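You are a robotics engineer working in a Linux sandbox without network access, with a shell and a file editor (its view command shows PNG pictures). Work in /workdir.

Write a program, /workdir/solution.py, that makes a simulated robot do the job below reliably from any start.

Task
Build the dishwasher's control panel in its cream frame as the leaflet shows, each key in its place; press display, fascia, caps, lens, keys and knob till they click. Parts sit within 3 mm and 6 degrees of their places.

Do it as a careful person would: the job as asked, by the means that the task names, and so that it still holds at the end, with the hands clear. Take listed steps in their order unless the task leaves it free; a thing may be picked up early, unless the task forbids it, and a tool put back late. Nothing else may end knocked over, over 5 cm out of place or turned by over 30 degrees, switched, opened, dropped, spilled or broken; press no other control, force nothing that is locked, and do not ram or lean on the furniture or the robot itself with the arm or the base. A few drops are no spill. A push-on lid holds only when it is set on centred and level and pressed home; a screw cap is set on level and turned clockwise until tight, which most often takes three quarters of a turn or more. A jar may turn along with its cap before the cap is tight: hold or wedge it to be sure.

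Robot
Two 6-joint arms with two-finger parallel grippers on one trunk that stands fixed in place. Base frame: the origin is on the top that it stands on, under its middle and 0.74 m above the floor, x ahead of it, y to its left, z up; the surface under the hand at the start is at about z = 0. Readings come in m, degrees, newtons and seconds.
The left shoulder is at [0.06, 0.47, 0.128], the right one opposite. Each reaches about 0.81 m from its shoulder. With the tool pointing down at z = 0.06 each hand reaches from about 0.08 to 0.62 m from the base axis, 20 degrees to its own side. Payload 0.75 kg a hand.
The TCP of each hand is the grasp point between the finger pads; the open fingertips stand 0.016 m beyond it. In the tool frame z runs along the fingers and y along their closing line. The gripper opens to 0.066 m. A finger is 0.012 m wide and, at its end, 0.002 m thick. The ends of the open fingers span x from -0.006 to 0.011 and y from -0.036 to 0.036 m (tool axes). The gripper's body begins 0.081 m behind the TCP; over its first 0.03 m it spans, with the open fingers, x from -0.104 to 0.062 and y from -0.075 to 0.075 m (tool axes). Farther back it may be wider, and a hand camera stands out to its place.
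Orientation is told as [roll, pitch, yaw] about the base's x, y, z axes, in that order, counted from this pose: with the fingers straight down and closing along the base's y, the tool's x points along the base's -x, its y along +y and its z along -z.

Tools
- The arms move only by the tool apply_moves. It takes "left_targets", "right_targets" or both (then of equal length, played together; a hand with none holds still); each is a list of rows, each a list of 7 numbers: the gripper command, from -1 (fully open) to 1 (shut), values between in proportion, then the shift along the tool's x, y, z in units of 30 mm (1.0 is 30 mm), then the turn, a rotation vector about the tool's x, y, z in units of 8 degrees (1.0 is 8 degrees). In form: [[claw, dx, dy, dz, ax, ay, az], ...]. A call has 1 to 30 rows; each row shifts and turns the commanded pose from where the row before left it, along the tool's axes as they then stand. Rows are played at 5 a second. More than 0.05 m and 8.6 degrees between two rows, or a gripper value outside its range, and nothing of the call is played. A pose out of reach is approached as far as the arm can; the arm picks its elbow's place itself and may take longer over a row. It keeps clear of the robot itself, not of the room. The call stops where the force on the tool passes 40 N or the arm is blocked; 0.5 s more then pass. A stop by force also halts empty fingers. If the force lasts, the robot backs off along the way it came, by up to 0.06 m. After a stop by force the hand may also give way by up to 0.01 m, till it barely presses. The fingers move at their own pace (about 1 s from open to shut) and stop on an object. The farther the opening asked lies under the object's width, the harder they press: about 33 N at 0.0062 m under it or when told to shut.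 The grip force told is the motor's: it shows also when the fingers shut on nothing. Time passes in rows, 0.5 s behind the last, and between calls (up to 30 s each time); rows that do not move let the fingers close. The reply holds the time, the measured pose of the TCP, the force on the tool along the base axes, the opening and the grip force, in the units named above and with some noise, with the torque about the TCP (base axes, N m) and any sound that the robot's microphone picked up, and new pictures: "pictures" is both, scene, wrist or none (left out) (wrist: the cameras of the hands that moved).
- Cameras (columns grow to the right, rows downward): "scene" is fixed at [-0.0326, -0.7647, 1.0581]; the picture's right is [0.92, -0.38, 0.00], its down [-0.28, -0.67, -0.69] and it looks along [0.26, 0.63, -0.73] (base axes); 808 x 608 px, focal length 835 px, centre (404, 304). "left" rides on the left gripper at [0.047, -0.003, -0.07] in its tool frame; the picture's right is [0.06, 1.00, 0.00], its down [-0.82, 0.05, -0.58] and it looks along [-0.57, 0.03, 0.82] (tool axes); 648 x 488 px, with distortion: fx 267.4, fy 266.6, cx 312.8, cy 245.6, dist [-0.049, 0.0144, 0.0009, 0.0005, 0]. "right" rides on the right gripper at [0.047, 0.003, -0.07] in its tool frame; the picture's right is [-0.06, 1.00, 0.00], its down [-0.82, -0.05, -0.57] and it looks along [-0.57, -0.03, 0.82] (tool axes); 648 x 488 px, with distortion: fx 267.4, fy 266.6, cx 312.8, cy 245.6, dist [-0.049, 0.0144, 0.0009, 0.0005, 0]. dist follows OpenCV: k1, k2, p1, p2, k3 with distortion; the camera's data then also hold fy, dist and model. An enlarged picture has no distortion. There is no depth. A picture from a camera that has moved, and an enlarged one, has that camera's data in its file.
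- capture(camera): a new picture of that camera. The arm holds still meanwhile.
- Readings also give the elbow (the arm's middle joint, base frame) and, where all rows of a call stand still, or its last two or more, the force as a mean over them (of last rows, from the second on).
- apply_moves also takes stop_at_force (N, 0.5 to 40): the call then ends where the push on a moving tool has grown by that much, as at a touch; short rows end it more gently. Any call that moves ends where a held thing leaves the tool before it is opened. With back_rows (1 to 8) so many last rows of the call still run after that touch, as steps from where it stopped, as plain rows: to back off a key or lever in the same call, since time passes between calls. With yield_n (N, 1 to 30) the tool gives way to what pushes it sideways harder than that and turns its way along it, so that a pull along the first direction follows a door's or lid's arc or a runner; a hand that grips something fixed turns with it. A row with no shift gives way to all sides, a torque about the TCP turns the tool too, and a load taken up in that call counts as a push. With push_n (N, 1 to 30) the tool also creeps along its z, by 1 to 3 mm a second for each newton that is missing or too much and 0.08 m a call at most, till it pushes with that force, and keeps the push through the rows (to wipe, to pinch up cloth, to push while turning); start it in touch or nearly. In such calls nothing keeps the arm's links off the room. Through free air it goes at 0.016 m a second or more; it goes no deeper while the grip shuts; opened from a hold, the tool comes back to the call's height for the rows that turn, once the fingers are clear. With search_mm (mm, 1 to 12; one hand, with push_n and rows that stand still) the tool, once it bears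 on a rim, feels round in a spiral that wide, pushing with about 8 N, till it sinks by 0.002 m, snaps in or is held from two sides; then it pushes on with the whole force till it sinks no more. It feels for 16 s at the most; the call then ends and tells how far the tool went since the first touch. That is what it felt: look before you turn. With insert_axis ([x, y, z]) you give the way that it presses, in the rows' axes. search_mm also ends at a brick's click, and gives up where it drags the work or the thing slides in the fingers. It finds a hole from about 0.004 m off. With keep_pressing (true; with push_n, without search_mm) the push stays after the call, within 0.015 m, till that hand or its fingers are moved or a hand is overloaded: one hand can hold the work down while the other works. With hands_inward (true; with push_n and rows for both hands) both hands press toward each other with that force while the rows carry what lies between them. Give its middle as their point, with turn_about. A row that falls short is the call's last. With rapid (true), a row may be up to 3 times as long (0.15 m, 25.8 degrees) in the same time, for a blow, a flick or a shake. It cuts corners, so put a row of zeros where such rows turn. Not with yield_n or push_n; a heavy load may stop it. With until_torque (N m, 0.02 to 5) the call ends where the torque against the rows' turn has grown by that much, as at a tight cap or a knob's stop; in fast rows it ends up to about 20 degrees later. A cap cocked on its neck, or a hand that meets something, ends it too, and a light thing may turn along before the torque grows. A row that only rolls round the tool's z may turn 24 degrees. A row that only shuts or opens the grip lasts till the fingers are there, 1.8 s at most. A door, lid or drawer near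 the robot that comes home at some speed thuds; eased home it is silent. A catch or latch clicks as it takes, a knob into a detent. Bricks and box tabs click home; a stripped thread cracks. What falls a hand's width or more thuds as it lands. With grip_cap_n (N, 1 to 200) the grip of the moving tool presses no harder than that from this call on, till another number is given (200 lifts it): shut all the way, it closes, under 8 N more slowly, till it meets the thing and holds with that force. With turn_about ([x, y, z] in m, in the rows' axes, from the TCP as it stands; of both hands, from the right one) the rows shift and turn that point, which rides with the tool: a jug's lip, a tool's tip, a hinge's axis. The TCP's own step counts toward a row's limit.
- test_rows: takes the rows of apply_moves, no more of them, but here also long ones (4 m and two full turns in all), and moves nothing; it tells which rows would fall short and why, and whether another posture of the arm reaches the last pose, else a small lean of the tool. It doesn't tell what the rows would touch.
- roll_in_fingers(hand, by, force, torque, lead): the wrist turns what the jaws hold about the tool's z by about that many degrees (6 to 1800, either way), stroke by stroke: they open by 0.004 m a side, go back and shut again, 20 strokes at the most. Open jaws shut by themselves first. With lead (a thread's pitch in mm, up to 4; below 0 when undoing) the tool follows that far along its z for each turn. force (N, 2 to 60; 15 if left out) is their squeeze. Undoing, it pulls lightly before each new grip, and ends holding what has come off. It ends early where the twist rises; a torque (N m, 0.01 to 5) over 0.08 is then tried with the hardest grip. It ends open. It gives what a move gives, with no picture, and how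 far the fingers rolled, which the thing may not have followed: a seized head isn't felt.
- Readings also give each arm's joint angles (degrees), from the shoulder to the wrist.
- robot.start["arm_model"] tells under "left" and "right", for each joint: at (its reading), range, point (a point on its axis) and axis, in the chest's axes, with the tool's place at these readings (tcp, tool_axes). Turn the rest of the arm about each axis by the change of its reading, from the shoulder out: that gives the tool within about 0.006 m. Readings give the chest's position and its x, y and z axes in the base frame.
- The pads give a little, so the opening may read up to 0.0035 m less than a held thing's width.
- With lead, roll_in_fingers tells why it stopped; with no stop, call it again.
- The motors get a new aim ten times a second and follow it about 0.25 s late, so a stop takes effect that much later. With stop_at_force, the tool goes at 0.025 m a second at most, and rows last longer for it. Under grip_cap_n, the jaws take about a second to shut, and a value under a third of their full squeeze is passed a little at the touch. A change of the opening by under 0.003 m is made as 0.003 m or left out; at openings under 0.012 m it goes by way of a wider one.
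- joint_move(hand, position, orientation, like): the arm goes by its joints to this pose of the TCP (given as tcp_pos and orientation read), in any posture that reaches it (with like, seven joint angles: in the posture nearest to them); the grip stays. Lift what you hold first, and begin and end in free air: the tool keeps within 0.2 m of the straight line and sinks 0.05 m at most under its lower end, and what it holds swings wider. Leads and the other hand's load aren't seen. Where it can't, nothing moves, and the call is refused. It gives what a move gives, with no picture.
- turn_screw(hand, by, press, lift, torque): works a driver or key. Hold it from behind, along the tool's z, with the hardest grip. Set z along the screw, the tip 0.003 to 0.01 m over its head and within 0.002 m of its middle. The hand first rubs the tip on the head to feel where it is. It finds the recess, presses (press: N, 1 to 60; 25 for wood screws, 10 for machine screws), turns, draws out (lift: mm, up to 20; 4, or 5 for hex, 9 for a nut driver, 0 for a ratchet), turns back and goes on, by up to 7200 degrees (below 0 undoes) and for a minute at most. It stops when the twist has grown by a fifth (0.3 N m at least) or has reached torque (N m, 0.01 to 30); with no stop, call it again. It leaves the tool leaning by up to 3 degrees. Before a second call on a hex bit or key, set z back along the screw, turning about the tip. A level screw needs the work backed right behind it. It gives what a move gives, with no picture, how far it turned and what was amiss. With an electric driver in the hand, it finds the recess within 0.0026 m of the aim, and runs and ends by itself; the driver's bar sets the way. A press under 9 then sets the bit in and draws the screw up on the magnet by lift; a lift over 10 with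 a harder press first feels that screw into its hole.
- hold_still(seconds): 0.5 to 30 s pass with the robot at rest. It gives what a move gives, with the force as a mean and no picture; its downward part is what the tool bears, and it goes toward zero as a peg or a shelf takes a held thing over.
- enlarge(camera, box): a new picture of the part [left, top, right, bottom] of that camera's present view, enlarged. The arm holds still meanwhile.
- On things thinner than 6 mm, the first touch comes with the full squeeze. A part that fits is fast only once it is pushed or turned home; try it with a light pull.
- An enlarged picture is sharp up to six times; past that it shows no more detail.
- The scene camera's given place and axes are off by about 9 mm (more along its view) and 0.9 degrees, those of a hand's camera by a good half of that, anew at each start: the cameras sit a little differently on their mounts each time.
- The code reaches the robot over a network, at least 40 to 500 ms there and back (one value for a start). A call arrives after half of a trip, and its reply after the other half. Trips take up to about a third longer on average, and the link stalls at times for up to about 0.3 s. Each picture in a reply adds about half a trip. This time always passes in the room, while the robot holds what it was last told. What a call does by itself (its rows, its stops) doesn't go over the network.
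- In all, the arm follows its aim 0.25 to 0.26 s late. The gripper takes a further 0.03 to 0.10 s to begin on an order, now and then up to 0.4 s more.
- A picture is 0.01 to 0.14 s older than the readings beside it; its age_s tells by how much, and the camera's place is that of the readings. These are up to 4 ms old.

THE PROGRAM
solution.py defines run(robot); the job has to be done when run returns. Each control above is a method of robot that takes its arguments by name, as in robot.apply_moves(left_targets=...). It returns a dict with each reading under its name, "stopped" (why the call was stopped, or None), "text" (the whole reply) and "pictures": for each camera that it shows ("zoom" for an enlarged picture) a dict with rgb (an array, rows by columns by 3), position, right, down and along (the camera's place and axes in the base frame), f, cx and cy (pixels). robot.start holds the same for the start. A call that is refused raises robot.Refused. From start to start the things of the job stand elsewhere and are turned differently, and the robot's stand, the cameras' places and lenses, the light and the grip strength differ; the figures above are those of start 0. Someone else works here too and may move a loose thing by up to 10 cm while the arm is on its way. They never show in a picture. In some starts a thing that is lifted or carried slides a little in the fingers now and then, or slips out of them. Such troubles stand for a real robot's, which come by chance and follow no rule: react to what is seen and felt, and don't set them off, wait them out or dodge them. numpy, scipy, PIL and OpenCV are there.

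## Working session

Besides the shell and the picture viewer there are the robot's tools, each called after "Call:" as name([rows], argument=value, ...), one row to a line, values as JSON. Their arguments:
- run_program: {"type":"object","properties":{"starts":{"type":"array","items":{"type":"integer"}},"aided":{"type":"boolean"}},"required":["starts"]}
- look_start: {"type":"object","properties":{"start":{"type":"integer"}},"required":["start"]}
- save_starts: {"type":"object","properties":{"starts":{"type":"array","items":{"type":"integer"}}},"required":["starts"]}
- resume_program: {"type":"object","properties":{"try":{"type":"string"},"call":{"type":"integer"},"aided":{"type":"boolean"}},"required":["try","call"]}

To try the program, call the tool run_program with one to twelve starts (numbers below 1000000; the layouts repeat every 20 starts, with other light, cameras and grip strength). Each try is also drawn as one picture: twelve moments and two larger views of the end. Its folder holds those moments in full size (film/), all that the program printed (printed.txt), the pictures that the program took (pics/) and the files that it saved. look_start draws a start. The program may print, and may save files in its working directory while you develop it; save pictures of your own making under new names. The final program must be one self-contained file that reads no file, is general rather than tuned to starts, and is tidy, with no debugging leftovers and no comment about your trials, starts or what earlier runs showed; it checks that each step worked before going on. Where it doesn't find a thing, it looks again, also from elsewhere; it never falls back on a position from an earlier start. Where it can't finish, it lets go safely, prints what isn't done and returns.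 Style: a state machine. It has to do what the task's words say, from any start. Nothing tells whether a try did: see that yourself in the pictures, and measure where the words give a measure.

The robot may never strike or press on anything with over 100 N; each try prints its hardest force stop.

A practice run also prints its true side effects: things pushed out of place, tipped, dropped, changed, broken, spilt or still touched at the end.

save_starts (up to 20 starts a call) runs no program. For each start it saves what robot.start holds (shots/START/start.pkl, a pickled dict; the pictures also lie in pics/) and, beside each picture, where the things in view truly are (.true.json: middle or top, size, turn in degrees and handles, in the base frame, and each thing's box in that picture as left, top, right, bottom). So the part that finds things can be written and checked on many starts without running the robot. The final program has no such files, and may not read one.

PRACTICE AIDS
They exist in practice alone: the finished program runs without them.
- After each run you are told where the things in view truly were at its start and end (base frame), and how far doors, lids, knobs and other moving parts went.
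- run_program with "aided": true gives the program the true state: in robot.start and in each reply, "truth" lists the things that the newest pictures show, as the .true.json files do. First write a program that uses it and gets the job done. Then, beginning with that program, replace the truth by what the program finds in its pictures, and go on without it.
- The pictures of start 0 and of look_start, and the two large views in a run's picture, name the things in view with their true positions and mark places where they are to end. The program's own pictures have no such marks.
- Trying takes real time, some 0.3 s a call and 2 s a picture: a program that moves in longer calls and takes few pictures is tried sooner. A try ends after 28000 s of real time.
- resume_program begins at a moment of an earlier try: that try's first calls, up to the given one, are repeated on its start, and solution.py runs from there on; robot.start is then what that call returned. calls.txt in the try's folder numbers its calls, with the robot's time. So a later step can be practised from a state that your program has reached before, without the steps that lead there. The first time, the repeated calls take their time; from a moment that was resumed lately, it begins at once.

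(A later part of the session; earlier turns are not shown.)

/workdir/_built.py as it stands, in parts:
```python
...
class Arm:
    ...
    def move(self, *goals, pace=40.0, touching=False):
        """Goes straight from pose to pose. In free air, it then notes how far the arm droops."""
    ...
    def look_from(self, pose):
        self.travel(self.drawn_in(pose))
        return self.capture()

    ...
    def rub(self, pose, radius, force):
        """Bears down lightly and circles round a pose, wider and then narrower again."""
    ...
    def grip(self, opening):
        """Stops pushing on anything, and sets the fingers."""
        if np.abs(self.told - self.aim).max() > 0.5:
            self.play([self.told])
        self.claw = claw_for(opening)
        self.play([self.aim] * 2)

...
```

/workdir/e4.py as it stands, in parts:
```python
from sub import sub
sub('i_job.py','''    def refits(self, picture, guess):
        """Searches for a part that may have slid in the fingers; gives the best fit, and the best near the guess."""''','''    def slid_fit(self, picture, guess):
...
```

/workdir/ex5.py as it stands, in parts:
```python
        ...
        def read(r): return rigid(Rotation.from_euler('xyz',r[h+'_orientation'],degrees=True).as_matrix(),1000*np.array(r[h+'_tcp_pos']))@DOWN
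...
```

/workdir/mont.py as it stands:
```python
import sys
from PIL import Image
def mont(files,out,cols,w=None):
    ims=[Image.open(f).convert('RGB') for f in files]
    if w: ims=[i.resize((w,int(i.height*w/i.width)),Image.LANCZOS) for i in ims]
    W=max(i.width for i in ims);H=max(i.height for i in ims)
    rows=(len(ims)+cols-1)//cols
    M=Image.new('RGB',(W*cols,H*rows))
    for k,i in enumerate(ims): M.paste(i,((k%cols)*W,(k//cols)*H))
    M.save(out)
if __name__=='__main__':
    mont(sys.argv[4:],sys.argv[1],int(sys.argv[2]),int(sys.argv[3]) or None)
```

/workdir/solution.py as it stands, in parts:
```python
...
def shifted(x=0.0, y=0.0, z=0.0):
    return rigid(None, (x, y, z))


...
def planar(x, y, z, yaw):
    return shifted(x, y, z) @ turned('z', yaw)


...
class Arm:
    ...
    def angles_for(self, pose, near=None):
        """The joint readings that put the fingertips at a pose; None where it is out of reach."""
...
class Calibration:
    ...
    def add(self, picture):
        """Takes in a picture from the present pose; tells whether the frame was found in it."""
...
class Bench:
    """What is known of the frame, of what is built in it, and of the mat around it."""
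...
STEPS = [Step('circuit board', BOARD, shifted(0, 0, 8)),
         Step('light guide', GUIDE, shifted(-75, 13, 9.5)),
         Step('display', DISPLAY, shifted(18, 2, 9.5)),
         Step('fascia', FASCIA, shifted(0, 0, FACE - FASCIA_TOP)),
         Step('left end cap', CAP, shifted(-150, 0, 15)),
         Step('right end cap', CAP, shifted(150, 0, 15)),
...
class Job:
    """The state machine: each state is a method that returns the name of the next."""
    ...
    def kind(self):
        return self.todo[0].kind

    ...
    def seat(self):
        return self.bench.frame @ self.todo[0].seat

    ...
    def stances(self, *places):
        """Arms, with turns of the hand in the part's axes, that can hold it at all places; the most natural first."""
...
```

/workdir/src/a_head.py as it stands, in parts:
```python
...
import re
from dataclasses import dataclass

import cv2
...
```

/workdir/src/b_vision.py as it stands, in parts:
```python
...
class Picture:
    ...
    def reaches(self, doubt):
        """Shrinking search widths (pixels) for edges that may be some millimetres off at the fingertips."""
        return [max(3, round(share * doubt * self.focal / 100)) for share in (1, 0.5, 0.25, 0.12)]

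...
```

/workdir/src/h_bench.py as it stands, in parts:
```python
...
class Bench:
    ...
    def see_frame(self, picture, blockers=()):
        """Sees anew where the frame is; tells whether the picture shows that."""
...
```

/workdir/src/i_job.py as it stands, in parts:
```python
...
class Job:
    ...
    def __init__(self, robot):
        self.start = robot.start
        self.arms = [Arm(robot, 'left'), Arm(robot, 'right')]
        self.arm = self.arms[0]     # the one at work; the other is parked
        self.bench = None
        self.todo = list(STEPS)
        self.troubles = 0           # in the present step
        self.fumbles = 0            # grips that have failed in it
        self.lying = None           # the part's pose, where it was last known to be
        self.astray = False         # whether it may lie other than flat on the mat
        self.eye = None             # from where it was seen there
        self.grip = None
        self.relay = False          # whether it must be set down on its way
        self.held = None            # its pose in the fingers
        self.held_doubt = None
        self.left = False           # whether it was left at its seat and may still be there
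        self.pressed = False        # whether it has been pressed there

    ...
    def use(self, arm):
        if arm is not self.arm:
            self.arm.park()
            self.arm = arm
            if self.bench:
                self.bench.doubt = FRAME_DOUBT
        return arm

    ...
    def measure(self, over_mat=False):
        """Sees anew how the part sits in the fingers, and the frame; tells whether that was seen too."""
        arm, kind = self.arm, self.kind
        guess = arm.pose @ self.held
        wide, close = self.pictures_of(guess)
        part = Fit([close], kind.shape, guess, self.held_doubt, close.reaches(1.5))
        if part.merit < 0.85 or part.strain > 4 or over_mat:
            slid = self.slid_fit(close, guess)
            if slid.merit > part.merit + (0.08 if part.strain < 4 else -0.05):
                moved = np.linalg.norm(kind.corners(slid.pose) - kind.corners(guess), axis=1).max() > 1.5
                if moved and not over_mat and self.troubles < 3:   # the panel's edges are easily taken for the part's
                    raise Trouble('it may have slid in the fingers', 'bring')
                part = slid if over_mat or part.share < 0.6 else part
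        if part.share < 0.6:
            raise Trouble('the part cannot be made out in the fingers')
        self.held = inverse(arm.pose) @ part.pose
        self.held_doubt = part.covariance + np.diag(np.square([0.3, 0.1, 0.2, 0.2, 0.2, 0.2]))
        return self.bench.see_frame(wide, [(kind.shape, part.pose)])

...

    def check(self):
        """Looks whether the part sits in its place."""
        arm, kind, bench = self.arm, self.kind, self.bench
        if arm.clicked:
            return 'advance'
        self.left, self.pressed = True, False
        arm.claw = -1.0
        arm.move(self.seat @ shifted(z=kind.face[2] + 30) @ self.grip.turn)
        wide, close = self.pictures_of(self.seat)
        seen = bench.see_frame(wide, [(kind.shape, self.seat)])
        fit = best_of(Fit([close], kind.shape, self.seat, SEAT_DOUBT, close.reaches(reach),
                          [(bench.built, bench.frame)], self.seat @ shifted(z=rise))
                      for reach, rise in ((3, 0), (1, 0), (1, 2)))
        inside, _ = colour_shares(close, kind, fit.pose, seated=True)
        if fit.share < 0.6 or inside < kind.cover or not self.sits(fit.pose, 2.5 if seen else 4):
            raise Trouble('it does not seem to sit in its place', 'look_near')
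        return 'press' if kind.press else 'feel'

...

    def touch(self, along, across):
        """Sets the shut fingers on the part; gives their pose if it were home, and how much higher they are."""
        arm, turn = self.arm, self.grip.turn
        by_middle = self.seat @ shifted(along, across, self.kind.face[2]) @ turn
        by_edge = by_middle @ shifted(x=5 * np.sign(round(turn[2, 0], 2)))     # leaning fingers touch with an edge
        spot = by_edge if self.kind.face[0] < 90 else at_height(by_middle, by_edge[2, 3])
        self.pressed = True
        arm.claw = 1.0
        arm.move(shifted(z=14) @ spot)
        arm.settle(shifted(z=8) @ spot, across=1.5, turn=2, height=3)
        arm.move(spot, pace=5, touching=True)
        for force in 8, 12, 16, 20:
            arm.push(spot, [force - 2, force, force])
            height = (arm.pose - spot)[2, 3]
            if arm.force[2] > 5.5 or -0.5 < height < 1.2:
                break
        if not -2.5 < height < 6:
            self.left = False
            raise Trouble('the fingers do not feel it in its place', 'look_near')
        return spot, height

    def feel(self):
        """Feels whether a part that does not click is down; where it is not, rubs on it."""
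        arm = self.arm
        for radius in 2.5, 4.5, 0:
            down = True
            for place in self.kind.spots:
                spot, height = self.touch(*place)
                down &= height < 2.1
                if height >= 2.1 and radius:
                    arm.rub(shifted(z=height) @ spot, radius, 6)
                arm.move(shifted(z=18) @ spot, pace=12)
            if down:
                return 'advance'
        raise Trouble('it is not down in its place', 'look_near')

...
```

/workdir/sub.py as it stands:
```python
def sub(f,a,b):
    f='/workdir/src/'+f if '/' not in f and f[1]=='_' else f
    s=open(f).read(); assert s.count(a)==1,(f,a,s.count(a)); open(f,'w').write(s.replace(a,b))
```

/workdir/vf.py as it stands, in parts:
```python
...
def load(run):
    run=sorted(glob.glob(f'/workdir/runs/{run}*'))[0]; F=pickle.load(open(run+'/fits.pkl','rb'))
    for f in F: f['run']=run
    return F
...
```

```bash
cd /workdir && cat src/c_models.py src/h_bench.py; cat mk.py; ls runs/032_start322/pics | grep png | tr '\n' ' '
```

```text
# ---------------------------------------------------------------- the kit's parts
# Each part's origin is the middle of its foot; x runs along the panel, toward the knob.

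KEY_PLACES = (-119, -88, -62, -36, 70)
KEY_ROW = -9
PINS = ((-129, -17), (58, -17))
SHAFT = 110
FASCIA_TOP = 15.7


def frame_shape():
    shape = Shape(2.0)
    shape.solid(0, 0, 320, 58, 0, 3)
    for i in (-1, 1):
        for x, half in ((160, 29), (157.1, 26), (143.5, 26), (137.7, 26)):
            shape.line((i * x, -half, 22), (i * x, half, 22))
        shape.solid(i * 158.55, 0, 2.9, 58, 0, 22)
        shape.solid(i * 140.6, 0, 5.8, 52, 0, 22)
        for rib in (35, 115):
            shape.solid(i * rib, 0, 4, 52, 0, 8)
            for side in (-2, 2):
                shape.line((i * rib + side, -26, 8), (i * rib + side, 26, 8))
        for j in (-1, 1):
            shape.solid(i * 89.15, j * 27.55, 141.7, 2.9, 0, 22)
            for a, b, y in ((18.3, 160, 29), (18.3, 137.7, 26.1), (143.5, 157.1, 26.1)):
                shape.line((i * a, j * y, 22), (i * b, j * y, 22))
            for y in (29, 26.1):
                shape.line((i * 18.3, j * y, 3), (i * 18.3, j * y, 22))
            shape.line((i * 18.3, j * 29, 22), (i * 18.3, j * 26.1, 22))
        shape.line((-18.3, i * 29, 3), (18.3, i * 29, 3))
        shape.line((-125, i * 29, 0), (125, i * 29, 0))
    return shape


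def board_shape():
    shape, top = Shape(), 1.5
    shape.block(0, 0, 270, 46, 0, top)
    for x, y in PINS:
        shape.circle(x, y, 2.5, top)
    for x, y, length, width in ((-75, 13, 97.1, 10.1), (18, 2, 57.1, 23.1)):
        shape.rectangle(x, y, length, width, top + 4)
        shape.rectangle(x, y, length + 4, width + 4, top + 4)
        for i in (-1, 1):
            shape.solid(x + i * (length / 2 + 1), y, 2, width + 4, top, top + 4)
            shape.solid(x, y + i * (width / 2 + 1), length + 4, 2, top, top + 4)
    pieces = [(x, KEY_ROW, 8, 8, 4.3) for x in KEY_PLACES] + [(SHAFT, 0, 13.7, 13.7, 7.5)]
    for x, y, length, width, height in pieces:
        shape.rectangle(x, y, length, width, top + height)
        shape.solid(x, y, length, width, top, top + height)
    posts = [(x, KEY_ROW, 1.8, 10) for x in KEY_PLACES] + [(SHAFT, 0, 3, 38.5), (88, 12, 4, 9), (90, -13, 3, 7)]
    for x, y, radius, height in posts:
        shape.drum(x, y, radius, top, top + height)
    return shape


def fascia_shape():
    """The plate is solid but for the window, through which the display shows."""
    shape, top = Shape(), FASCIA_TOP
    shape.block(0, 0, 279, 58, top - 7, top)
    shape.boxes.clear()
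    for low, length, width in ((top - 9, 56, 22), (top - 7, 67, 31)):
        high = top - 7 if low < top - 7 else top
        for a, b in ((-139.5, 18 - length / 2), (18 + length / 2, 139.5)):
            shape.solid((a + b) / 2, 0, b - a, 58, low, high)
        for a, b in ((-29, 2 - width / 2), (2 + width / 2, 29)):
            shape.solid(0, (a + b) / 2, 279, b - a, low, high)
        shape.rectangle(18, 2, length, width, high)
    for x in KEY_PLACES:
        shape.rectangle(x, KEY_ROW, 21, 15, top)
    for x in (-115, -88.4, -61.6, -35):
        shape.circle(x, 13, 1.95, top + 0.4)
    shape.circle(SHAFT, 0, 15.8, top + 4.5)
    shape.circle(SHAFT, 0, 4.85, top + 4.5)
    shape.drum(SHAFT, 0, 15.8, top, top + 4.5)
    return shape


def block_shape(length, width, bottom, top, rounding=0.0):
    shape = Shape(1.0)
    shape.block(0, 0, length, width, bottom, top, rounding)
    return shape


def guide_shape():
    """Only its short ends tell where it lies lengthwise, so they get nearly as many points as its sides."""
    shape = Shape(2.0, fewest=24)
    shape.block(0, 0, 96, 9, 0, 8)
    for x in (-40, -13.3, 13.3, 40):
        shape.drum(x, 0, 2.5, 8, 12)
    return shape


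def key_shape():
    shape = block_shape(20, 14, 5, 14, 1.8)
    shape.block(0, 0, 20, 14, 1, 7, 0.01)
    shape.solid(0, 0, 20, 10.4, 1, 12.2)
    shape.solid(0, 0, 16.4, 14, 1, 12.2)
    return shape


def cap_shape():
    """Polished: its sides mirror the mat, and a gleam runs along each upper edge."""
    shape = block_shape(20, 58, 7.5, 17, 2.1)
    for i in (-1, 1):
        shape.line((i * 9.79, -26.5, 15.76), (i * 9.79, 26.5, 15.76), faces=[(i, 0, 0)] * 2)
    return shape


def ring_shape():
    """Its upper edges are bevelled; which border of a bevel shows best depends on what lies behind it."""
    shape = Shape(1.0)
    for radius, side in (23, 1), (16.4, -1):
        shape.circle(0, 0, radius - 0.6 * side, 6.2)
        shape.circle(0, 0, radius, 5.6, side)
    return shape


def knob_shape():
    shape = Shape(1.0)
    shape.circle(0, 0, 15.7, 18)
    shape.circle(0, 0, 17.1, 16.4)
    shape.circle(0, 0, 17.8, 0, side=1)
    shape.drum(0, 0, 15.6, 0, 18)
    shape.drum(0, 0, 17.0, 0, 16.3)
    return shape


@dataclass(frozen=True, eq=False)
class Kind:
    name: str
    shape: Shape
    face: tuple             # length, width and height of what shows from above
    colour: str
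    tips: float = 0.0       # the fingertips' height over its foot when it is held
    entry: float = 0.0      # how far over its seat it meets the rim of its hole
    period: float = 180.0   # the turn after which it is the same again; 0 if it is round
    rest: float = 0.0       # its foot's height over the mat where it is laid out
    bore: float = 0.0       # the width of the hole in its face
    press: float = 0.0      # a first force to press it home with; 0 if it does not click
    spots: tuple = ((0, 0),)    # where on its face to press or feel it
    brim: float = 0.0       # how much sooner than at its entry it may graze a neighbour
    tint: str = ''          # its colour over the dark panel, if that shows through it
    cover: float = 0.3      # the share of its face that must have its colour
    halo: float = 1.0       # the share of its surroundings that may have its colour; more is a bit of the panel

    def corners(self, pose, margin=0.0):
        length, width, height = self.face
        signs = np.array(list(itertools.product((-1, 1), (-1, 1), (0, 1))))
        return carry(pose, signs * (length / 2 + margin, width / 2 + margin, height))

    def depths(self, x, y):
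        """How far inside its face points lie."""
        length, width, _ = self.face
        if self.period:
            return np.minimum(length / 2 - np.abs(x), width / 2 - np.abs(y))
        radius = np.hypot(x, y)
        return np.minimum(width / 2 - radius, radius - self.bore / 2 if self.bore else np.inf)


FRAME = Kind('frame', frame_shape(), (320, 58, 22), 'light')
BOARD = Kind('circuit board', board_shape(), (270, 46, 1.5), 'green', -3.0, 6.0, period=360, rest=8,
             spots=((-103.5, KEY_ROW), (18, 2)))
GUIDE = Kind('light guide', guide_shape(), (96, 9, 8), 'light', 3.5, 4.0, spots=((-26.7, 0), (26.7, 0)))
DISPLAY = Kind('display', block_shape(56, 22, 1.0, 11.2), (56, 22, 11.2), 'dim', 5.5, 4.0, press=16)
FASCIA = Kind('fascia', fascia_shape(), (279, 58, FASCIA_TOP), 'grey', 8.0, 6.0, period=360, press=24,
              spots=((-25, 4),))
CAP = Kind('end cap', cap_shape(), (20, 58, 17), 'grey', 9.5, 7.0, press=16, brim=2.7, cover=0.8, halo=0.45)
LENS = Kind('lens', block_shape(66, 30, 0, 9), (66, 30, 9), 'amber', 4.5, 7.0, press=16, tint='red')
POWER_KEY, OPTION_KEY, START_KEY = (
    Kind(name, key_shape(), (20, 14, 14), colour, 8.0, 7.0, press=12, halo=0.25)
    for name, colour in (('power key', 'red'), ('option key', 'light'), ('start key', 'green')))
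RING = Kind('dial ring', ring_shape(), (46, 46, 6.4), 'grey', 1.5, 4.5, period=0, bore=33,
            spots=((0, 19.5), (-17, -10), (17, -10)))
KNOB = Kind('knob', knob_shape(), (36, 36, 18), 'grey', 8.0, 8.0, period=0, press=14)


def finger_corners(opening, side):
    """A finger's outline in the hand's camera, from the middle of the tips, far edge first."""
    y = opening / 2 - 0.1
    corners = [(-16, y + 3.06, -30), (-5.1, y, 0), (5.1, y, 0), (5.1, y + 1.2, 0), (9.4, y + 12.1, -23)]
    return np.array(corners) * (1, side, 1)


def finger_shape(opening):
    shape = Shape(1.0)
    for side in (-1, 1):
        corners = finger_corners(opening, side)
        for k in (0, 1, 3):
            shape.line(corners[k], corners[k + 1])
    return shape


def finger_shadow(opening, side):
    """A polygon that covers a whole finger as the hand's camera sees it."""
    corners = finger_corners(opening, side)
    root, out = corners[1] + 3 * (corners[0] - corners[1]), (0, 300 * side, 0)
    return np.vstack([root, corners[1:], corners[-1] + out, root + out])


# ---------------------------------------------------------------- the work place

FRAME_DOUBT = np.diag(np.square([2, 2, 1.5, 0.5, 0.5, 0.5]))


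class Bench:
    """What is known of the frame, of what is built in it, and of the mat around it."""

    def __init__(self, site):
        self.site = site            # where the frame was first seen, with y away from the robot
        self.frame = site           # its pose, as last seen by the working arm
        self.doubt = FRAME_DOUBT
        self.built = Shape().include(FRAME.shape)
        self.lookouts = []          # pictures of the mat, the newest last
        self.ruled_out = []         # places where the wanted part turned out not to be

    def side_of(self, arm):
        """-1 or 1: at which end of the frame an arm stands."""
        return np.sign(carry(inverse(self.site), arm.shoulder)[0])

    # ---- the panel

    def see_frame(self, picture, blockers=()):
        """Sees anew where the frame is; tells whether the picture shows that."""
        doubt = self.doubt + np.diag(np.square([0.5, 0.5, 0.5, 0.15, 0.15, 0.15]))
        fit, needed = Fit([picture], self.built, self.frame, doubt, picture.reaches(2.5), blockers), 0.65
        if fit.share < needed and fit.count > 100:     # less will do if a wide search finds no other place
            groups = [self.frame @ turned('z', yaw) @ grid_of((24, 24), 1) for yaw in ticks(5, 0.5)]
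            other = best_fit(picture, self.built, self.frame, groups, FRAME_DOUBT, blockers)
            fit, needed = (fit, 0.53) if apart(other.pose, fit.pose) < 2.5 else (other, needed)
        seen = fit.share > needed and fit.count > 100
        if seen:
            self.frame, self.doubt = fit.pose, fit.covariance
        return seen

    def in_frame(self, points):
        return (np.abs(carry(inverse(self.frame), points)[..., :2]) < (178, 36)).all(-1)

    def has_room(self, points):
        """To which points things can come down without meeting the panel or the mat."""
        points = carry(inverse(self.frame), points)
        return (points[:, 2] > -1) & ~self.built.hides(points, np.array([0, 0, 1e5]), 0.7)

    def top_along(self, kind, start, goal):
        """The height of the highest thing that a part may meet between two places."""
        tops = np.vstack([self.built.rows[:, :3]] + [(x, y, top) for x, y, _, _, top in self.built.drums])
        tops = carry(self.frame, tops)
        height = MAT_HEIGHT + 20
        for share in np.linspace(0, 1, 40):
            local = carry(inverse(rigid(goal[:3, :3], (start + share * (goal - start))[:3, 3])), tops)
            near = (np.abs(local[:, :2]) < np.array(kind.face[:2]) / 2 + (20, 25)).all(1)
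            height = tops[near, 2].max(initial=height)
        return height

    # ---- the mat

    def spot(self, kind, seat):
        """Where the lookouts show a part of a kind, of several the nearest to a seat; None if nowhere."""
        seen = [(merit - apart(pose, seat) / 3000, pose)
                for picture in self.lookouts for merit, pose in sightings(picture, kind, self.in_frame)
                if merit > 0.55 and all(apart(pose, place) > 14 for place in self.ruled_out)]
        return max(seen, key=lambda pair: pair[0])[1] if seen else None

    def forget(self, kind, pose):
        """Paints a part that has been taken away out of the lookouts."""
        corners = kind.corners(pose, 5)
        corners = np.vstack([corners, corners + (0, 0, 40 * (kind is BOARD))])
        for picture in self.lookouts:
            ahead = carry(inverse(picture.pose), corners)
            if ahead[:, 2].min() > 20:
                outline = cv2.convexHull(picture.project(ahead).astype(np.int32))
                cv2.fillConvexPoly(picture.rgb, outline, mat_colour(picture).tolist())

    def free_places(self, kind, wanted):
        """Places where the mat is bare enough for a part and the fingers, the nearest to a wanted one first."""
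        places = wanted @ grid_of((240, 120), 15)
        patch = flat_grid(kind.face[0] / 2 + 10, kind.face[1] / 2 + 18, 4).reshape(-1, 3)
        points = np.array([carry(place, patch) for place in places])
        bare = np.zeros(points.shape[:2], bool)
        for picture in self.lookouts:
            classes, shown = colours_at(picture, points)
            bare[shown] = classes['blue'][shown]
        return sorted(places[bare.mean(1) > 0.98], key=lambda place: apart(place, wanted))

    # ---- a part that has gone astray

    def may_lie(self, pictures, kind, middles, holes):
        """At which points the middle of a part can be."""
        feet = middles - (0, 0, kind.face[2] / 2 - 4)
        in_hole = cKDTree(np.array(holes)[:, :2, 3]).query(feet[:, :2])[0] < 10
        possible = self.has_room(feet) | in_hole
        if max(kind.face) < 40:     # a small part rests on what is right under it, and shows by its colour
            possible &= ~self.has_room(feet - (0, 0, 12)) | in_hole
            for picture in pictures:
                tops = np.resize(feet + (0, 0, kind.face[2] - 4), (len(feet) // 100 + 1, 100, 3))
                classes, shown = colours_at(picture, tops)
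                possible &= (classes[kind.colour] | ~shown).ravel()[:len(feet)]
        return possible

    def hunt(self, pictures, kind, around, holes):
        """Finds a part that lies anyhow near a place: on the mat, on the panel or in one of its holes."""
        pictures = [picture.duplicate() for picture in pictures]
        for picture in pictures:
            for pixel in Trace(picture, self.built, self.frame, 1).pixels:
                cv2.circle(picture.free, np.round(pixel).astype(int).tolist(), round(picture.focal / 250), 0, -1)
        height, step = kind.face[2], min(12, 340 / max(kind.face))
        yaws = ticks(min(89, 15 * step), step) if kind.period else [0]
        rise = (self.top_along(kind, around, around) - MAT_HEIGHT) / 2
        middles = shifted(*around[:2, 3], MAT_HEIGHT + rise + height / 2) @ grid_of((60, 60, rise + 2), (2, 2, 4))
        allowed, blockers = self.may_lie(pictures, kind, middles[:, :3, 3], holes), [(self.built, self.frame)]

        def convincing(fit):
            inside, outside = colour_shares(pictures[0], kind, fit.pose)
            return (fit.share > 0.75 and fit.count > 40 and inside > kind.cover and outside <= kind.halo
                    and self.may_lie(pictures, kind, carry(fit.pose, [(0, 0, height / 2)]), holes)[0])

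        for tilts in [np.eye(4)], [turned(axis, angle) for axis in 'xy' for angle in (-24, 24)]:
            groups = (middles @ (turned('z', yaw_of(around) + yaw) @ tilt @ shifted(z=-height / 2))
                      for yaw in yaws for tilt in tilts)
            fits = [Fit(pictures, kind.shape, start, (3, 3, 4, 10, 10, 5), pictures[0].reaches(2), blockers)
                    for start in likely_poses(pictures, kind.shape, groups, 0.005, allowed)[:10]]
            fits = list(filter(convincing, fits))
            if fits:
                return max(fits, key=lambda fit: fit.merit * min(fit.count / 60, 1)).pose
        return None
import sys,glob,base64,re
# mk.py [upto] [statefile]   |   mk.py final
code=''.join(open(f).read() for f in sorted(glob.glob('/workdir/src/*.py')))
a=sys.argv[1:]
if a[:1]!=['final']:
    job=code[code.index('class Job'):]; states=sorted(set(re.findall(r"'(\w+)'",job)+['recover'])&set(re.findall(r'    def (\w+)\(self\)',job)))
    import os; code+='\nDROPS=%s\nDROPAT=%s\nBAD=%s\n'%(os.environ.get('DROPS','()'),os.environ.get('DROPAT','(1,2,2)'),os.environ.get('BAD','{}'))
    code+=f"\nSTATES={states}\nUPTO={int(a[0]) if a else 99}\n"
    code+="RESUME=%r\nFIRST=%r\n"%((base64.b64encode(open(a[1],'rb').read()).decode(),a[1][:-4].split('_')[-1]) if len(a)>1 else ('',''))
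    code+=open('/workdir/dbg.py').read(); print(states)
open('/workdir/solution.py','w').write(code)
000_left.png 000_right.png 000_scene.png 006_left.png 012_right.png 015_right.png 019_right.png 022_right.png 025_right.png 027_right.png 031_right.png 033_right.png 036_right.png 038_right.png 042_left.png 045_left.png 047_left.png 050_left.png 053_left.png 055_left.png 059_left.png 061_left.png 064_left.png 066_left.png 069_zoom.png 078_left.png 084_right.png 085_zoom.png 088_right.png 089_zoom.png 092_zoom.png 100_right.png 102_right.png 105_right.png 113_right.png 117_right.png 118_zoom.png 121_right.png 122_zoom.png 124_zoom.png 130_right.png 132_right.png 135_right.png 150_right.png 155_right.png 156_zoom.png 158_right.png 159_zoom.png 162_zoom.png 171_right.png 172_zoom.png 174_right.png 175_zoom.png 177_zoom.png 186_right.png 189_right.png 191_right.png 203_right.png 207_right.png 208_zoom.png 210_right.png 211_zoom.png 214_zoom.png 221_right.png 223_right.png 226_right.png 241_right.png 245_right.png 246_zoom.png 248_right.png 249_zoom.png 252_zoom.png 259_right.png 261_right.png 263_right.png 272_right.png 276_right.png 277_zoom.png 279_right.png 280_zoom.png 283_zoom.png 288_right.png 290_right.png 292_right.png 302_right.png 306_right.png 307_zoom.png 309_right.png 310_zoom.png 313_zoom.png 318_right.png 320_right.png 322_right.png 329_right.png 
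```

```bash
cd /workdir && P=runs/032_start322/pics && python3 mont.py /tmp/m322.png 3 520 $P/078_left.png $P/084_right.png $P/088_right.png $P/092_zoom.png $P/100_right.png $P/102_right.png $P/105_right.png $P/113_right.png $P/117_right.png $P/124_zoom.png $P/135_right.png $P/150_right.png; cat dbg.py
```

```text
# ======================= development wrapper
import pickle, io, os, base64, time as _time
np.set_printoptions(precision=2,suppress=True,linewidth=200)
LOG=open('log.txt','w'); FITS=[]; NCALL=[0]; CLOCK=[0]; JOB=[None]; STATE=['']
def log(*a): __import__('builtins').print(f'[{NCALL[0]} {CLOCK[0]:.0f}s]',*a,file=LOG,flush=True)
NAMES={'circuit board':'circuit board','light guide':'light guide','display':'display module','fascia':'panel fascia','end cap':'end cap','lens':'display lens','power key':'power key','option key':'option key','start key':'start key','dial ring':'dial ring','knob':'programme knob'}
TF=[None];LAST=[None];LM=['']
def truth(T):
    J=JOB[0]
    for t in T:
        if t['name']=='panel frame': TF[0]=planar(1000*t['centre'][0],1000*t['centre'][1],22,t['yaw'])
    if TF[0] is None or not J.todo: return
    st=J.todo[0]; c=[]
    for t in T:
        if t['name']==NAMES[st.kind.name]:
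            p=carry(inverse(TF[0]@st.seat),1000*np.array(t['centre'])); c.append((np.linalg.norm(p),p,t))
    LAST[0]=[t for _,_,t in c]
    if STATE[0] in('search','look_near','approach'):
        if c and J.lying is not None:
            _,p,t=min(c,key=lambda q:np.linalg.norm(1000*np.array(q[2]['centre'][:2])-J.lying[:2,3])); m=('   LOST',carry(inverse(TF[0]),1000*np.array(t['centre'])),'yaw',round(t['yaw']-yaw_of(TF[0])),'tilt',t['tilt'])
            if str(m)!=LM[0]: log(*m)
            LM[0]=str(m)
    elif c:
        _,p,t=min(c,key=lambda q:q[0]); log('   TRUE %.1f %.1f foot %.1f top %.1f'%(p[0],p[1],*(1000*np.array(t['foot_top_z'])-22-st.seat[2,3])),'yaw',round(t['yaw']-yaw_of(TF[0]),2),'tilt',t['tilt'])
class Spy:
    def __init__(s,r): s._r=r; s.start=r.start; s.Refused=r.Refused
    def __getattr__(s,n):
        def f(**k):
            NCALL[0]+=1; r=getattr(s._r,n)(**k); CLOCK[0]=r.get('clock',CLOCK[0])
            if r.get('truth') and r.get('pictures') and STATE[0]!='survey': truth(r['truth'])
            extra=[l for l in r['text'].split('\n') if l.strip() and not l.startswith(('left joints','right joints','truth','stops so far','left_','right_','clock','chest','picture'))]
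            if n not in('capture','enlarge') and extra: log('   SAYS',' | '.join(extra).replace('the commanded pose is now the measured one','').replace('(the readings are from after the stop)',''))
            return r
        return f
_fi=Fit.__init__
def _fit(s,pictures,shape,guess,doubt,reaches=(8,4,3),blockers=(),start=None):
    _fi(s,pictures,shape,guess,doubt,reaches,blockers,start)
    if STATE[0]=='survey' or len(pictures)>1: return
    p=pictures[0]
    if not hasattr(p,'n'):
        p.n=p.call; cv2.imwrite(f'p{p.n:04d}.jpg',np.round(p.rgb).astype('uint8')[:,:,::-1],[cv2.IMWRITE_JPEG_QUALITY,97])
    J=JOB[0]; name='built' if shape is J.bench.built else 'part'
    FITS.append(dict(n=p.n,state=STATE[0],step=len(STEPS)-len(J.todo),what=name,pic={k:(np.packbits(v) if k=='free' else v) for k,v in vars(p).items() if k!='rgb'},guess=guess,pose=s.pose,doubt=doubt,share=s.share,count=s.count,blockers=[b[1] for b in blockers],hand=J.arm.pose,frame=J.bench.frame,opening=J.arm.opening))
    log(f'   fit {name} p{p.n} n={s.count} share={s.share:.2f} moved',twist_of(inverse(guess)@s.pose),'strain %.1f'%s.strain)
Fit.__init__=_fit
_placed=Arm.placed
def _plc(a,d):
    p=_placed(a,d); p.call=NCALL[0]; return p
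Arm.placed=_plc
_play=Arm.play
def _pl(a,aims):
    r=_play(a,aims); J=JOB[0]; o=''
    if STATE[0] in VERBOSE and J.todo and len(aims):
        t=twist_of(inverse(J.seat)@a.pose@(J.held if J.held is not None else inverse(shifted(z=J.kind.face[2])@J.grip.turn)))
        log('   play',len(aims),o or '',t,'F',a.force,'open %.0f'%a.opening)
    return r
Arm.play=_pl
VERBOSE=('align','insert','press','feel')
_me=Job.measure
def _mea(J,*a,**k):
    r=_me(J,*a,**k); log('   EST',twist_of(inverse(J.seat)@J.arm.pose@J.held),'held',twist_of(J.grip.pose@J.held)); return r
Job.measure=_mea
_fm=Job.feel_mat
def _fma(J):
    z=J.lying[2,3]; _fm(J); log('   MAT seen %.1f felt %.1f'%(z-22,J.lying[2,3]-22),J.arm.force)
Job.feel_mat=_fma
def _pk(p): return {**vars(p),'rgb':cv2.imencode('.jpg',np.round(p.rgb).astype('uint8'),[cv2.IMWRITE_JPEG_QUALITY,95])[1],'free':cv2.imencode('.png',p.free)[1]}
def _up(pd):
    p=Picture.__new__(Picture); p.__dict__.update(pd); p.rgb=cv2.imdecode(pd['rgb'],1).astype('float32'); p.free=cv2.imdecode(pd['free'],0); return p
def _dump(J):
    d={k:v for k,v in vars(J).items() if k not in('start','bench','todo','arms','arm','grip','survey')}
    d['arms']=[{k:(vars(v) if k=='chain' else v) for k,v in vars(a).items() if k!='robot'} for a in J.arms]
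    d['arm']=J.arms.index(J.arm); d['done']=len(STEPS)-len(J.todo); d['call']=NCALL[0]; d['grip']=J.grip and vars(J.grip); B=J.bench
    d['bench']=dict(site=B.site,frame=B.frame,doubt=B.doubt,lookouts=[_pk(p) for p in B.lookouts],ruled_out=[])
    return pickle.dumps(d)
def _load(robot,b):
    d=pickle.loads(b); J=Job.__new__(Job); done=d.pop('done'); NCALL[0]=d.pop('call'); J.__dict__.update(d); J.arms=[]
    for ad in d['arms']:
        a=Arm.__new__(Arm); a.__dict__.update(ad); a.robot=robot; a.chain=Chain.__new__(Chain); a.chain.__dict__.update(ad['chain']); J.arms.append(a)
    J.bench=B=Bench(None); B.__dict__.update(d['bench']); B.lookouts=[_up(p) for p in B.lookouts]; J.grip=J.grip and Grip(**J.grip)
    J.arm=J.arms[d['arm']]; J.todo=STEPS[done:]
    for st in STEPS[:done]: B.built.include(st.kind.shape,st.seat)
    return J
_hunt=Bench.hunt
def _hu(B,pictures,kind,around,holes):
    t0=_time.process_time(); r=_hunt(B,pictures,kind,around,holes); J=JOB[0]
    pickle.dump(dict(pics=[_pk(p) for p in pictures],step=len(STEPS)-len(J.todo),around=around,frame=B.frame,truth=LAST[0],tf=TF[0],found=r),open(f'hunt{NCALL[0]:04d}.pkl','wb'))
    log('   HUNT',None if r is None else (carry(inverse(B.frame)@r,(0,0,kind.face[2]/2)),'yaw %.0f tilt %.0f'%(yaw_of(inverse(B.frame)@r),tilt_of(r))),'%.0fs'%(_time.process_time()-t0)); return r
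Bench.hunt=_hu
_cs=colour_shares
def colour_shares(p,k,pose,**kw):
    r=_cs(p,k,pose,**kw); log('   colour %.2f %.2f'%tuple(r)); return r
_mv=Arm.move
def _mov(a,*g,**k):
    _mv(a,*g,**k); m=np.linalg.norm((a.pose-g[-1])[:3,3])
    if m>9 and not k.get('touching'): log('   MISS %.0f'%m,(a.pose-g[-1])[:3,3])
Arm.move=_mov
# emulated drops: DROPS = share of steps in which the fingers open at a random moment of the carry
import random as _rnd
DROP=dict(step=None,left=None)
_ca=Arm._call
def _cal(a,control,**k):
    J=JOB[0]; key=a.side+'_targets'
    if DROPS and control=='apply_moves' and J and J.held is not None and STATE[0] in('bring','align','set_down'):
        n=len(STEPS)-len(J.todo)
        if DROP['step']!=n:
            _rnd.seed(int(1e6*abs(a.told[0,3]))); DROP.update(step=n,left=_rnd.choice(DROPAT) if n in DROPS else None,leg=0)
        f=__import__('sys')._getframe(); names=[]
        while f: names.append(f.f_code.co_name); f=f.f_back
        if DROP['left'] is not None and 'carry_to' in names:
            DROP['leg']+=1; rows=k[key]
            if DROP['leg']>=DROP['left'] and (STATE[0]=='bring' or DROP['left']==1):
                cut=_rnd.randint(max(1,len(rows)//4),max(1,len(rows)-2)); DROP['left']=None; op=claw_for(J.grip.width+6)
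                rows=rows[:cut]+[[op]+r[1:] for r in rows[cut:cut+2]]; log('   DROP at row',cut,'of',len(k[key]))
                _ca(a,control,**{key:rows}); r=_ca(a,control,**{key:[[1,0,0,0,0,0,0]]}); r['stopped']='dropped on purpose'; return r
    return _ca(a,control,**k)
Arm._call=_cal
# emulated bad insertions: BAD = {step: how many times}
_ins=Job.insert
def _insert(J):
    n=len(STEPS)-len(J.todo)
    if BAD.get(n,0)>0:
        BAD[n]-=1; _rnd.seed(int(1e6*abs(J.arm.told[0,3]))); a=_rnd.uniform(0,6.283); r=_rnd.choice((1.5,2.5,4,7)); off=(r*math.cos(a),0.6*r*math.sin(a)); log('   DROP bad insert',np.array(off))
        J.arm.move(shifted(*J.seat[:3,:2]@off)@J.over_seat(J.kind.entry-2),pace=3,touching=True); J.let_go(); return 'check'
    return _ins(J)
Job.insert=_insert
_to=Job.touch
def _touch(J,*a):
    r=_to(J,*a); log('   FELT %.1f'%r[1]); return r
Job.touch=_touch
def _wrap(name):
    f=getattr(Job,name)
    def g(J):
        STATE[0]=name
        if name in('find','recover','bring'): open(f's{NCALL[0]:04d}_{name}.pkl','wb').write(_dump(J))
        log(name.upper(),J.todo[0].name if J.todo else '',J.arm.side)
        if name=='find' and len(STEPS)-len(J.todo)>=UPTO: return 'park'
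        try: return f(J)
        except Trouble as t: raise
    setattr(Job,name,g)
for _n in STATES: _wrap(_n)
def run(robot):
    robot=Spy(robot)
    if RESUME: J=_load(robot,base64.b64decode(RESUME)); first=J.survey; J.survey=lambda:FIRST
    else: J=Job(robot)
    JOB[0]=J
    global print
    import builtins; _p=builtins.print; print=lambda *a:(log('PRINT',*a),_p(*[str(x)[:70] for x in a]))
    try: J.run()
    finally:
        pickle.dump(FITS,open('fits.pkl','wb')); log('friction',[a.friction for a in J.arms])
```

View /tmp/m322.png

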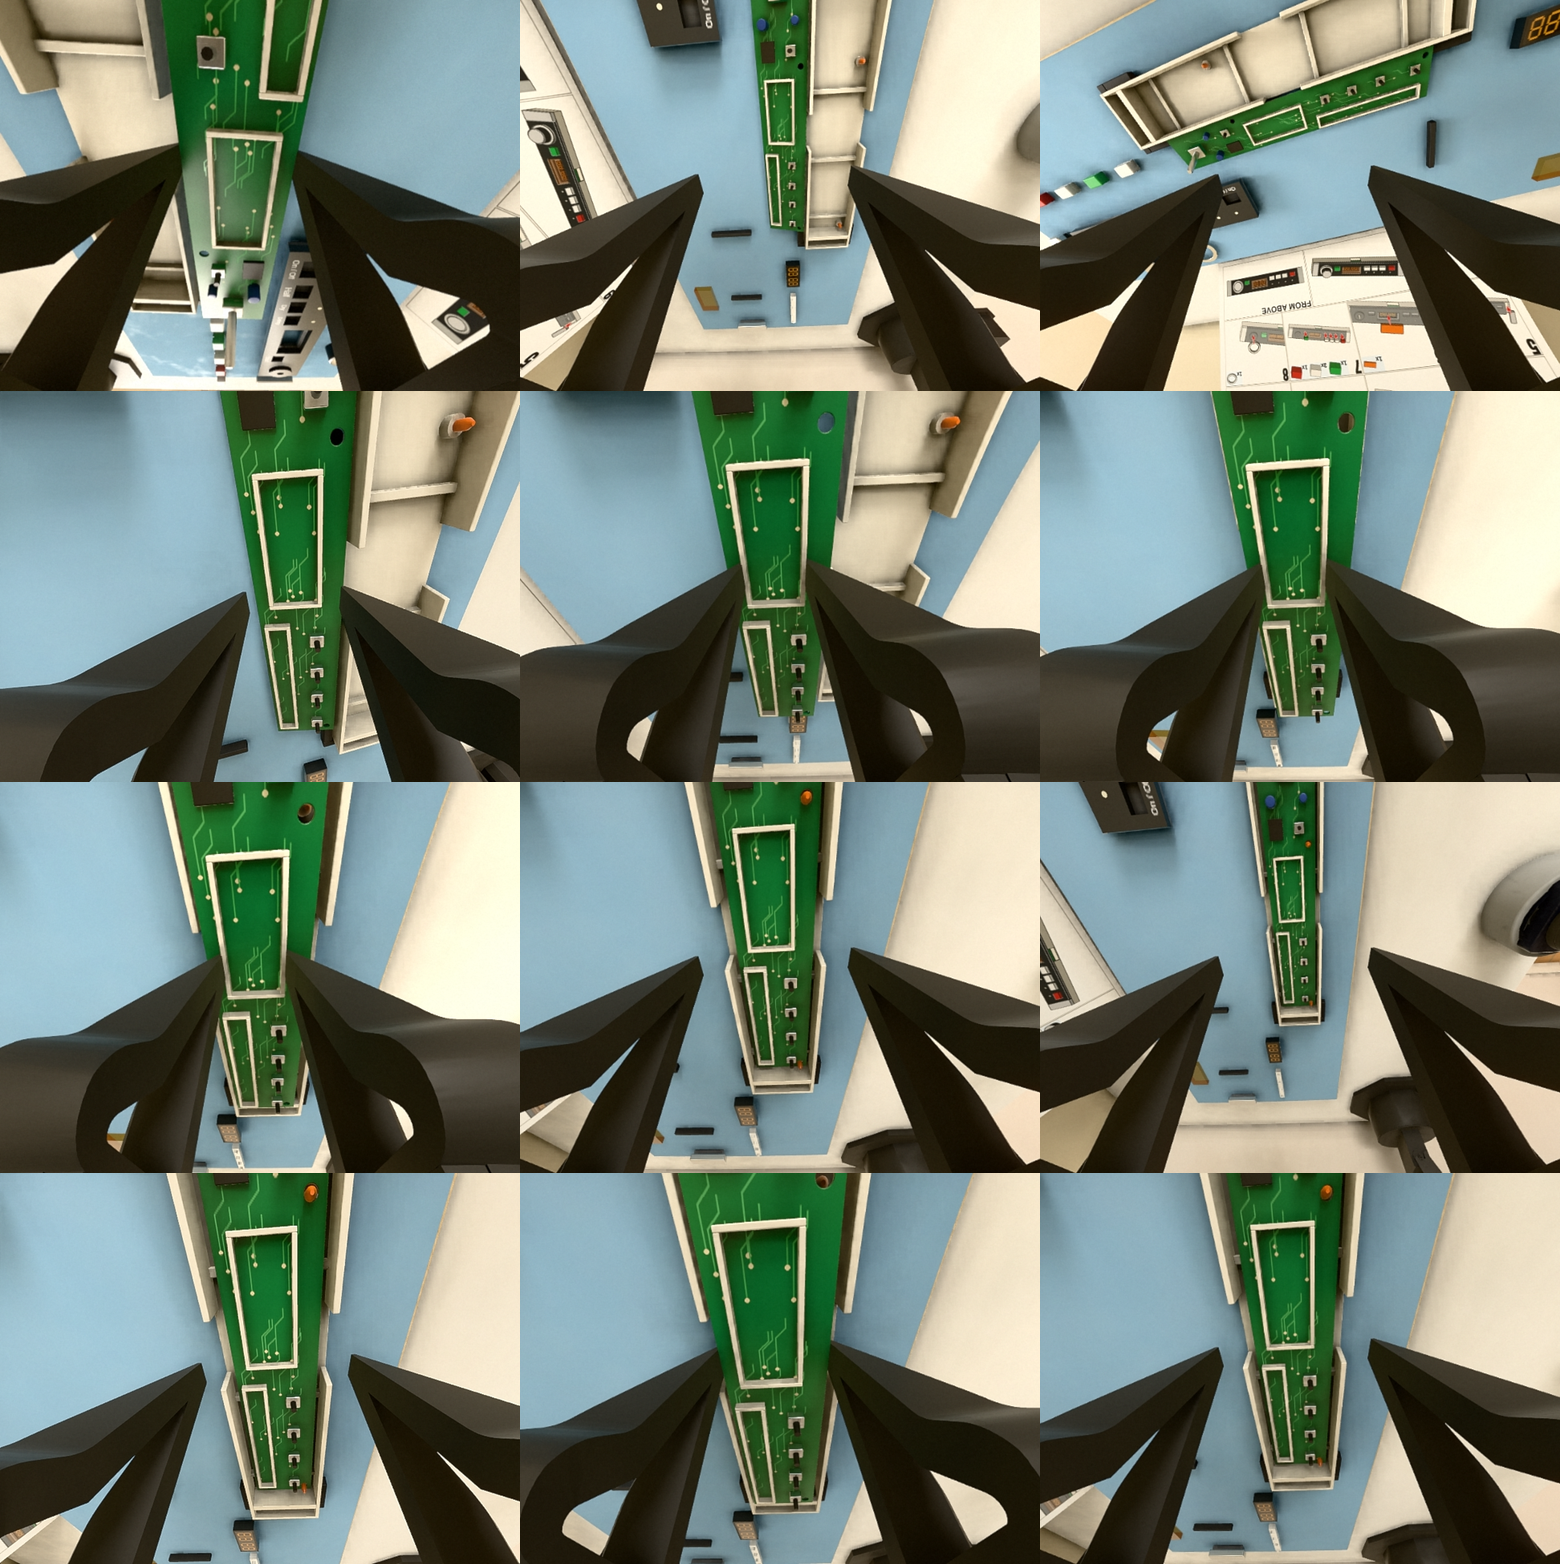

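```bash
cd /workdir && cat > t56.py <<'E'
import pickle,json,glob,numpy as np,types
exec(open('solution.py').read())
res={}
for s in range(20):
    T=json.load(open(f'shots/{s}/pics/000_scene.true.json'))
    y0=[t['centre'][1] for t in T if t['name']=='panel frame'] or [t['centre'][1] for t in T if t['name']=='panel kit board']
    res.setdefault(y0[0],[]).append(s)
print(res)
for y0,ss in res.items():
    r=types.SimpleNamespace(start=pickle.load(open(f'shots/{ss[0]}/start.pkl','rb')))
    J=Job(r); J.bench=Bench(planar(278,1000*y0,22,-90))
    print('y0',y0)
    for k,st in enumerate(STEPS):
        J.todo=STEPS[k:]; out=[]; seen=set()
        for arm,turn in J.stances(J.seat):
            if arm.side in seen: continue
            seen.add(arm.side)
            el=[arm.angles_for(J.seat@shifted(*p,J.kind.face[2])@turn) for p in J.kind.spots]
            out.append(f"{arm.side} lean {np.degrees(np.arcsin(abs(turn[2,0]))):.0f} "+' '.join('--' if a is None else '%.0f'%a[2] for a in el))
        print('  ',st.name,'|',' | '.join(out))
E
python3 t56.py
```

```text
Traceback (most recent call last):
  File "/workdir/t56.py", line 6, in <module>
    y0=[t['centre'][1] for t in T if t['name']=='panel frame'] or [t['centre'][1] for t in T if t['name']=='panel kit board']
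                                     ~^^^^^^^^
TypeError: string indices must be integers, not 'str'
```

```bash
cd /workdir && sed -i "s/T=json.load(open(f'shots\/{s}\/pics\/000_scene.true.json'))/T=json.load(open(f'shots\/{s}\/pics\/000_scene.true.json'))['things']/" t56.py && python3 t56.py
```

```text
{0.085: [0, 5, 7, 8], 0.035: [1, 3, 4, 6, 9, 12, 13, 14, 16, 17, 18, 19], -0.015: [2, 10, 11, 15]}
y0 0.085
   circuit board | left lean 0 115 87 | right lean 20 -- 70
   light guide | left lean 0 111 101
   display | left lean 0 86 | right lean 10 54
   fascia | left lean 0 96 | right lean 20 50
   left end cap | left lean 0 120
   right end cap | right lean 0 85 | left lean 10 54
   lens | left lean 0 85 | right lean 10 52
   On/Off key | left lean 0 115
   Half key | left lean 0 110
   Dry key | left lean 0 105
   Delay key | left lean 0 99
   Start key | left lean 0 71 | right lean 0 60
   dial ring | right lean 0 70 69 79 | left lean 0 50 63 48
   knob | right lean 0 71 | left lean 0 51
y0 0.035
   circuit board | left lean 0 105 73 | right lean 0 -- 61
   light guide | left lean 0 101 89 | right lean 20 33 62
   display | left lean 0 72 | right lean 0 59
   fascia | left lean 0 83 | right lean 0 33
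   left end cap | left lean 0 111
   right end cap | right lean 0 97 | left lean 20 49
   lens | left lean 0 70 | right lean 0 58
   On/Off key | left lean 0 106
   Half key | left lean 0 100
   Dry key | left lean 0 94 | right lean 20 58
   Delay key | left lean 0 87 | right lean 10 52
   Start key | right lean 0 77 | left lean 0 51
   dial ring | right lean 0 84 84 93 | left lean 20 62 73 60
   knob | right lean 0 85 | left lean 20 63
y0 -0.015
   circuit board | right lean 0 -- 78 | left lean 0 94 54
   light guide | left lean 0 90 75 | right lean 10 41 66
   display | right lean 0 77 | left lean 0 52
   fascia | right lean 0 61 | left lean 0 68
   left end cap | left lean 0 102
   right end cap | right lean 0 108
   lens | right lean 0 76 | left lean 0 50
   On/Off key | left lean 0 95 | right lean 20 55
   Half key | left lean 0 88 | right lean 10 51
   Dry key | left lean 0 81 | right lean 10 63
   Delay key | left lean 0 73 | right lean 0 58
   Start key | right lean 0 91 | left lean 20 63
   dial ring | right lean 0 96 96 104
   knob | right lean 0 97
```

```bash
cd /workdir && cp -r src bak/src_032 && python3 - <<'E'
from sub import sub
sub('a_head.py','from dataclasses import dataclass\n','from dataclasses import dataclass, replace\n')
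sub('i_job.py','''    def touch(self, along, across):
        """Sets the shut fingers on the part; gives their pose if it were home, and how much higher they are."""
        arm, turn = self.arm, self.grip.turn
        by_middle = self.seat @ shifted(along, across, self.kind.face[2]) @ turn
''','''    def get_in_reach(self, place):
        """Changes the stance, or the hand, if the one that brought the part does not reach a place on it."""
        if self.arm.reaches(place @ self.grip.turn, 25):
            return
        arm, turn = next(self.stances(place, self.seat), (self.arm, self.grip.turn))
        self.grip = replace(self.grip, turn=turn)
        self.bench.see_frame(self.use(arm).look_from(self.seat_view()), [(self.kind.shape, self.seat)])

    def touch(self, along, across):
        """Sets the shut fingers on the part; gives their pose if it were home, and how much higher they are."""
        place = self.seat @ shifted(along, across, self.kind.face[2])
        self.get_in_reach(place)
        arm, turn = self.arm, self.grip.turn
        by_middle = place @ turn
''')
sub('i_job.py','''    def check(self):
''','''    def seat_view(self):
        return self.seat @ shifted(z=self.kind.face[2] + 30) @ self.grip.turn

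    def check(self):
''')
sub('i_job.py','''        arm.move(self.seat @ shifted(z=kind.face[2] + 30) @ self.grip.turn)
''','''        arm.move(self.seat_view())
''')
sub('i_job.py','''        arm = self.arm
        for radius in 2.5, 4.5, 0:
''','''        for radius in 2.5, 4.5, 0:
''')
sub('i_job.py','''                    arm.rub(shifted(z=height) @ spot, radius, 6)
                arm.move(shifted(z=18) @ spot, pace=12)
''','''                    self.arm.rub(shifted(z=height) @ spot, radius, 6)
                self.arm.move(shifted(z=18) @ spot, pace=12)
''')
sub('i_job.py','''        arm, kind = self.arm, self.kind
        spot, height = self.touch(*kind.spots[0])
''','''        spot, height = self.touch(*self.kind.spots[0])
        arm, kind = self.arm, self.kind
''')
E
cat >> dbg.py <<'E'
_gr=Job.get_in_reach
def _gir(J,place):
    a,t=J.arm,J.grip.turn; _gr(J,place)
    if J.arm is not a or J.grip.turn is not t: print('STANCE',a.side,'->',J.arm.side)
Job.get_in_reach=_gir
E
DROPS='(0,1,2)' DROPAT='(1,1,2)' python3 mk.py 3 && python3 mock.py 012 0 2>&1 | tail -5; diff -r src bak/src_032 | head -80
```

```text
['advance', 'align', 'approach', 'bring', 'check', 'feel', 'find', 'give_up', 'grasp', 'insert', 'look_near', 'park', 'press', 'recover', 'search', 'set_down', 'survey']
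circuit board: dropped on purpose
light guide: dropped on purpose
display: dropped on purpose
Not done: fascia, left end cap, right end cap, lens, On/Off key, Half 
layout 2 clock 222 calls 140
diff -r src/a_head.py bak/src_032/a_head.py
6c6
< from dataclasses import dataclass, replace
---
> from dataclasses import dataclass
diff -r src/i_job.py bak/src_032/i_job.py
426,428d425
<     def seat_view(self):
<         return self.seat @ shifted(z=self.kind.face[2] + 30) @ self.grip.turn
< 
436c433
<         arm.move(self.seat_view())
---
>         arm.move(self.seat @ shifted(z=kind.face[2] + 30) @ self.grip.turn)
454,461d450
<     def get_in_reach(self, place):
<         """Changes the stance, or the hand, if the one that brought the part does not reach a place on it."""
<         if self.arm.reaches(place @ self.grip.turn, 25):
<             return
<         arm, turn = next(self.stances(place, self.seat), (self.arm, self.grip.turn))
<         self.grip = replace(self.grip, turn=turn)
<         self.bench.see_frame(self.use(arm).look_from(self.seat_view()), [(self.kind.shape, self.seat)])
< 
464,465d452
<         place = self.seat @ shifted(along, across, self.kind.face[2])
<         self.get_in_reach(place)
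467c454
<         by_middle = place @ turn
---
>         by_middle = self.seat @ shifted(along, across, self.kind.face[2]) @ turn
486a474
>         arm = self.arm
493,494c481,482
<                     self.arm.rub(shifted(z=height) @ spot, radius, 6)
<                 self.arm.move(shifted(z=18) @ spot, pace=12)
---
>                     arm.rub(shifted(z=height) @ spot, radius, 6)
>                 arm.move(shifted(z=18) @ spot, pace=12)
501d488
<         spot, height = self.touch(*self.kind.spots[0])
502a490
>         spot, height = self.touch(*kind.spots[0])
```

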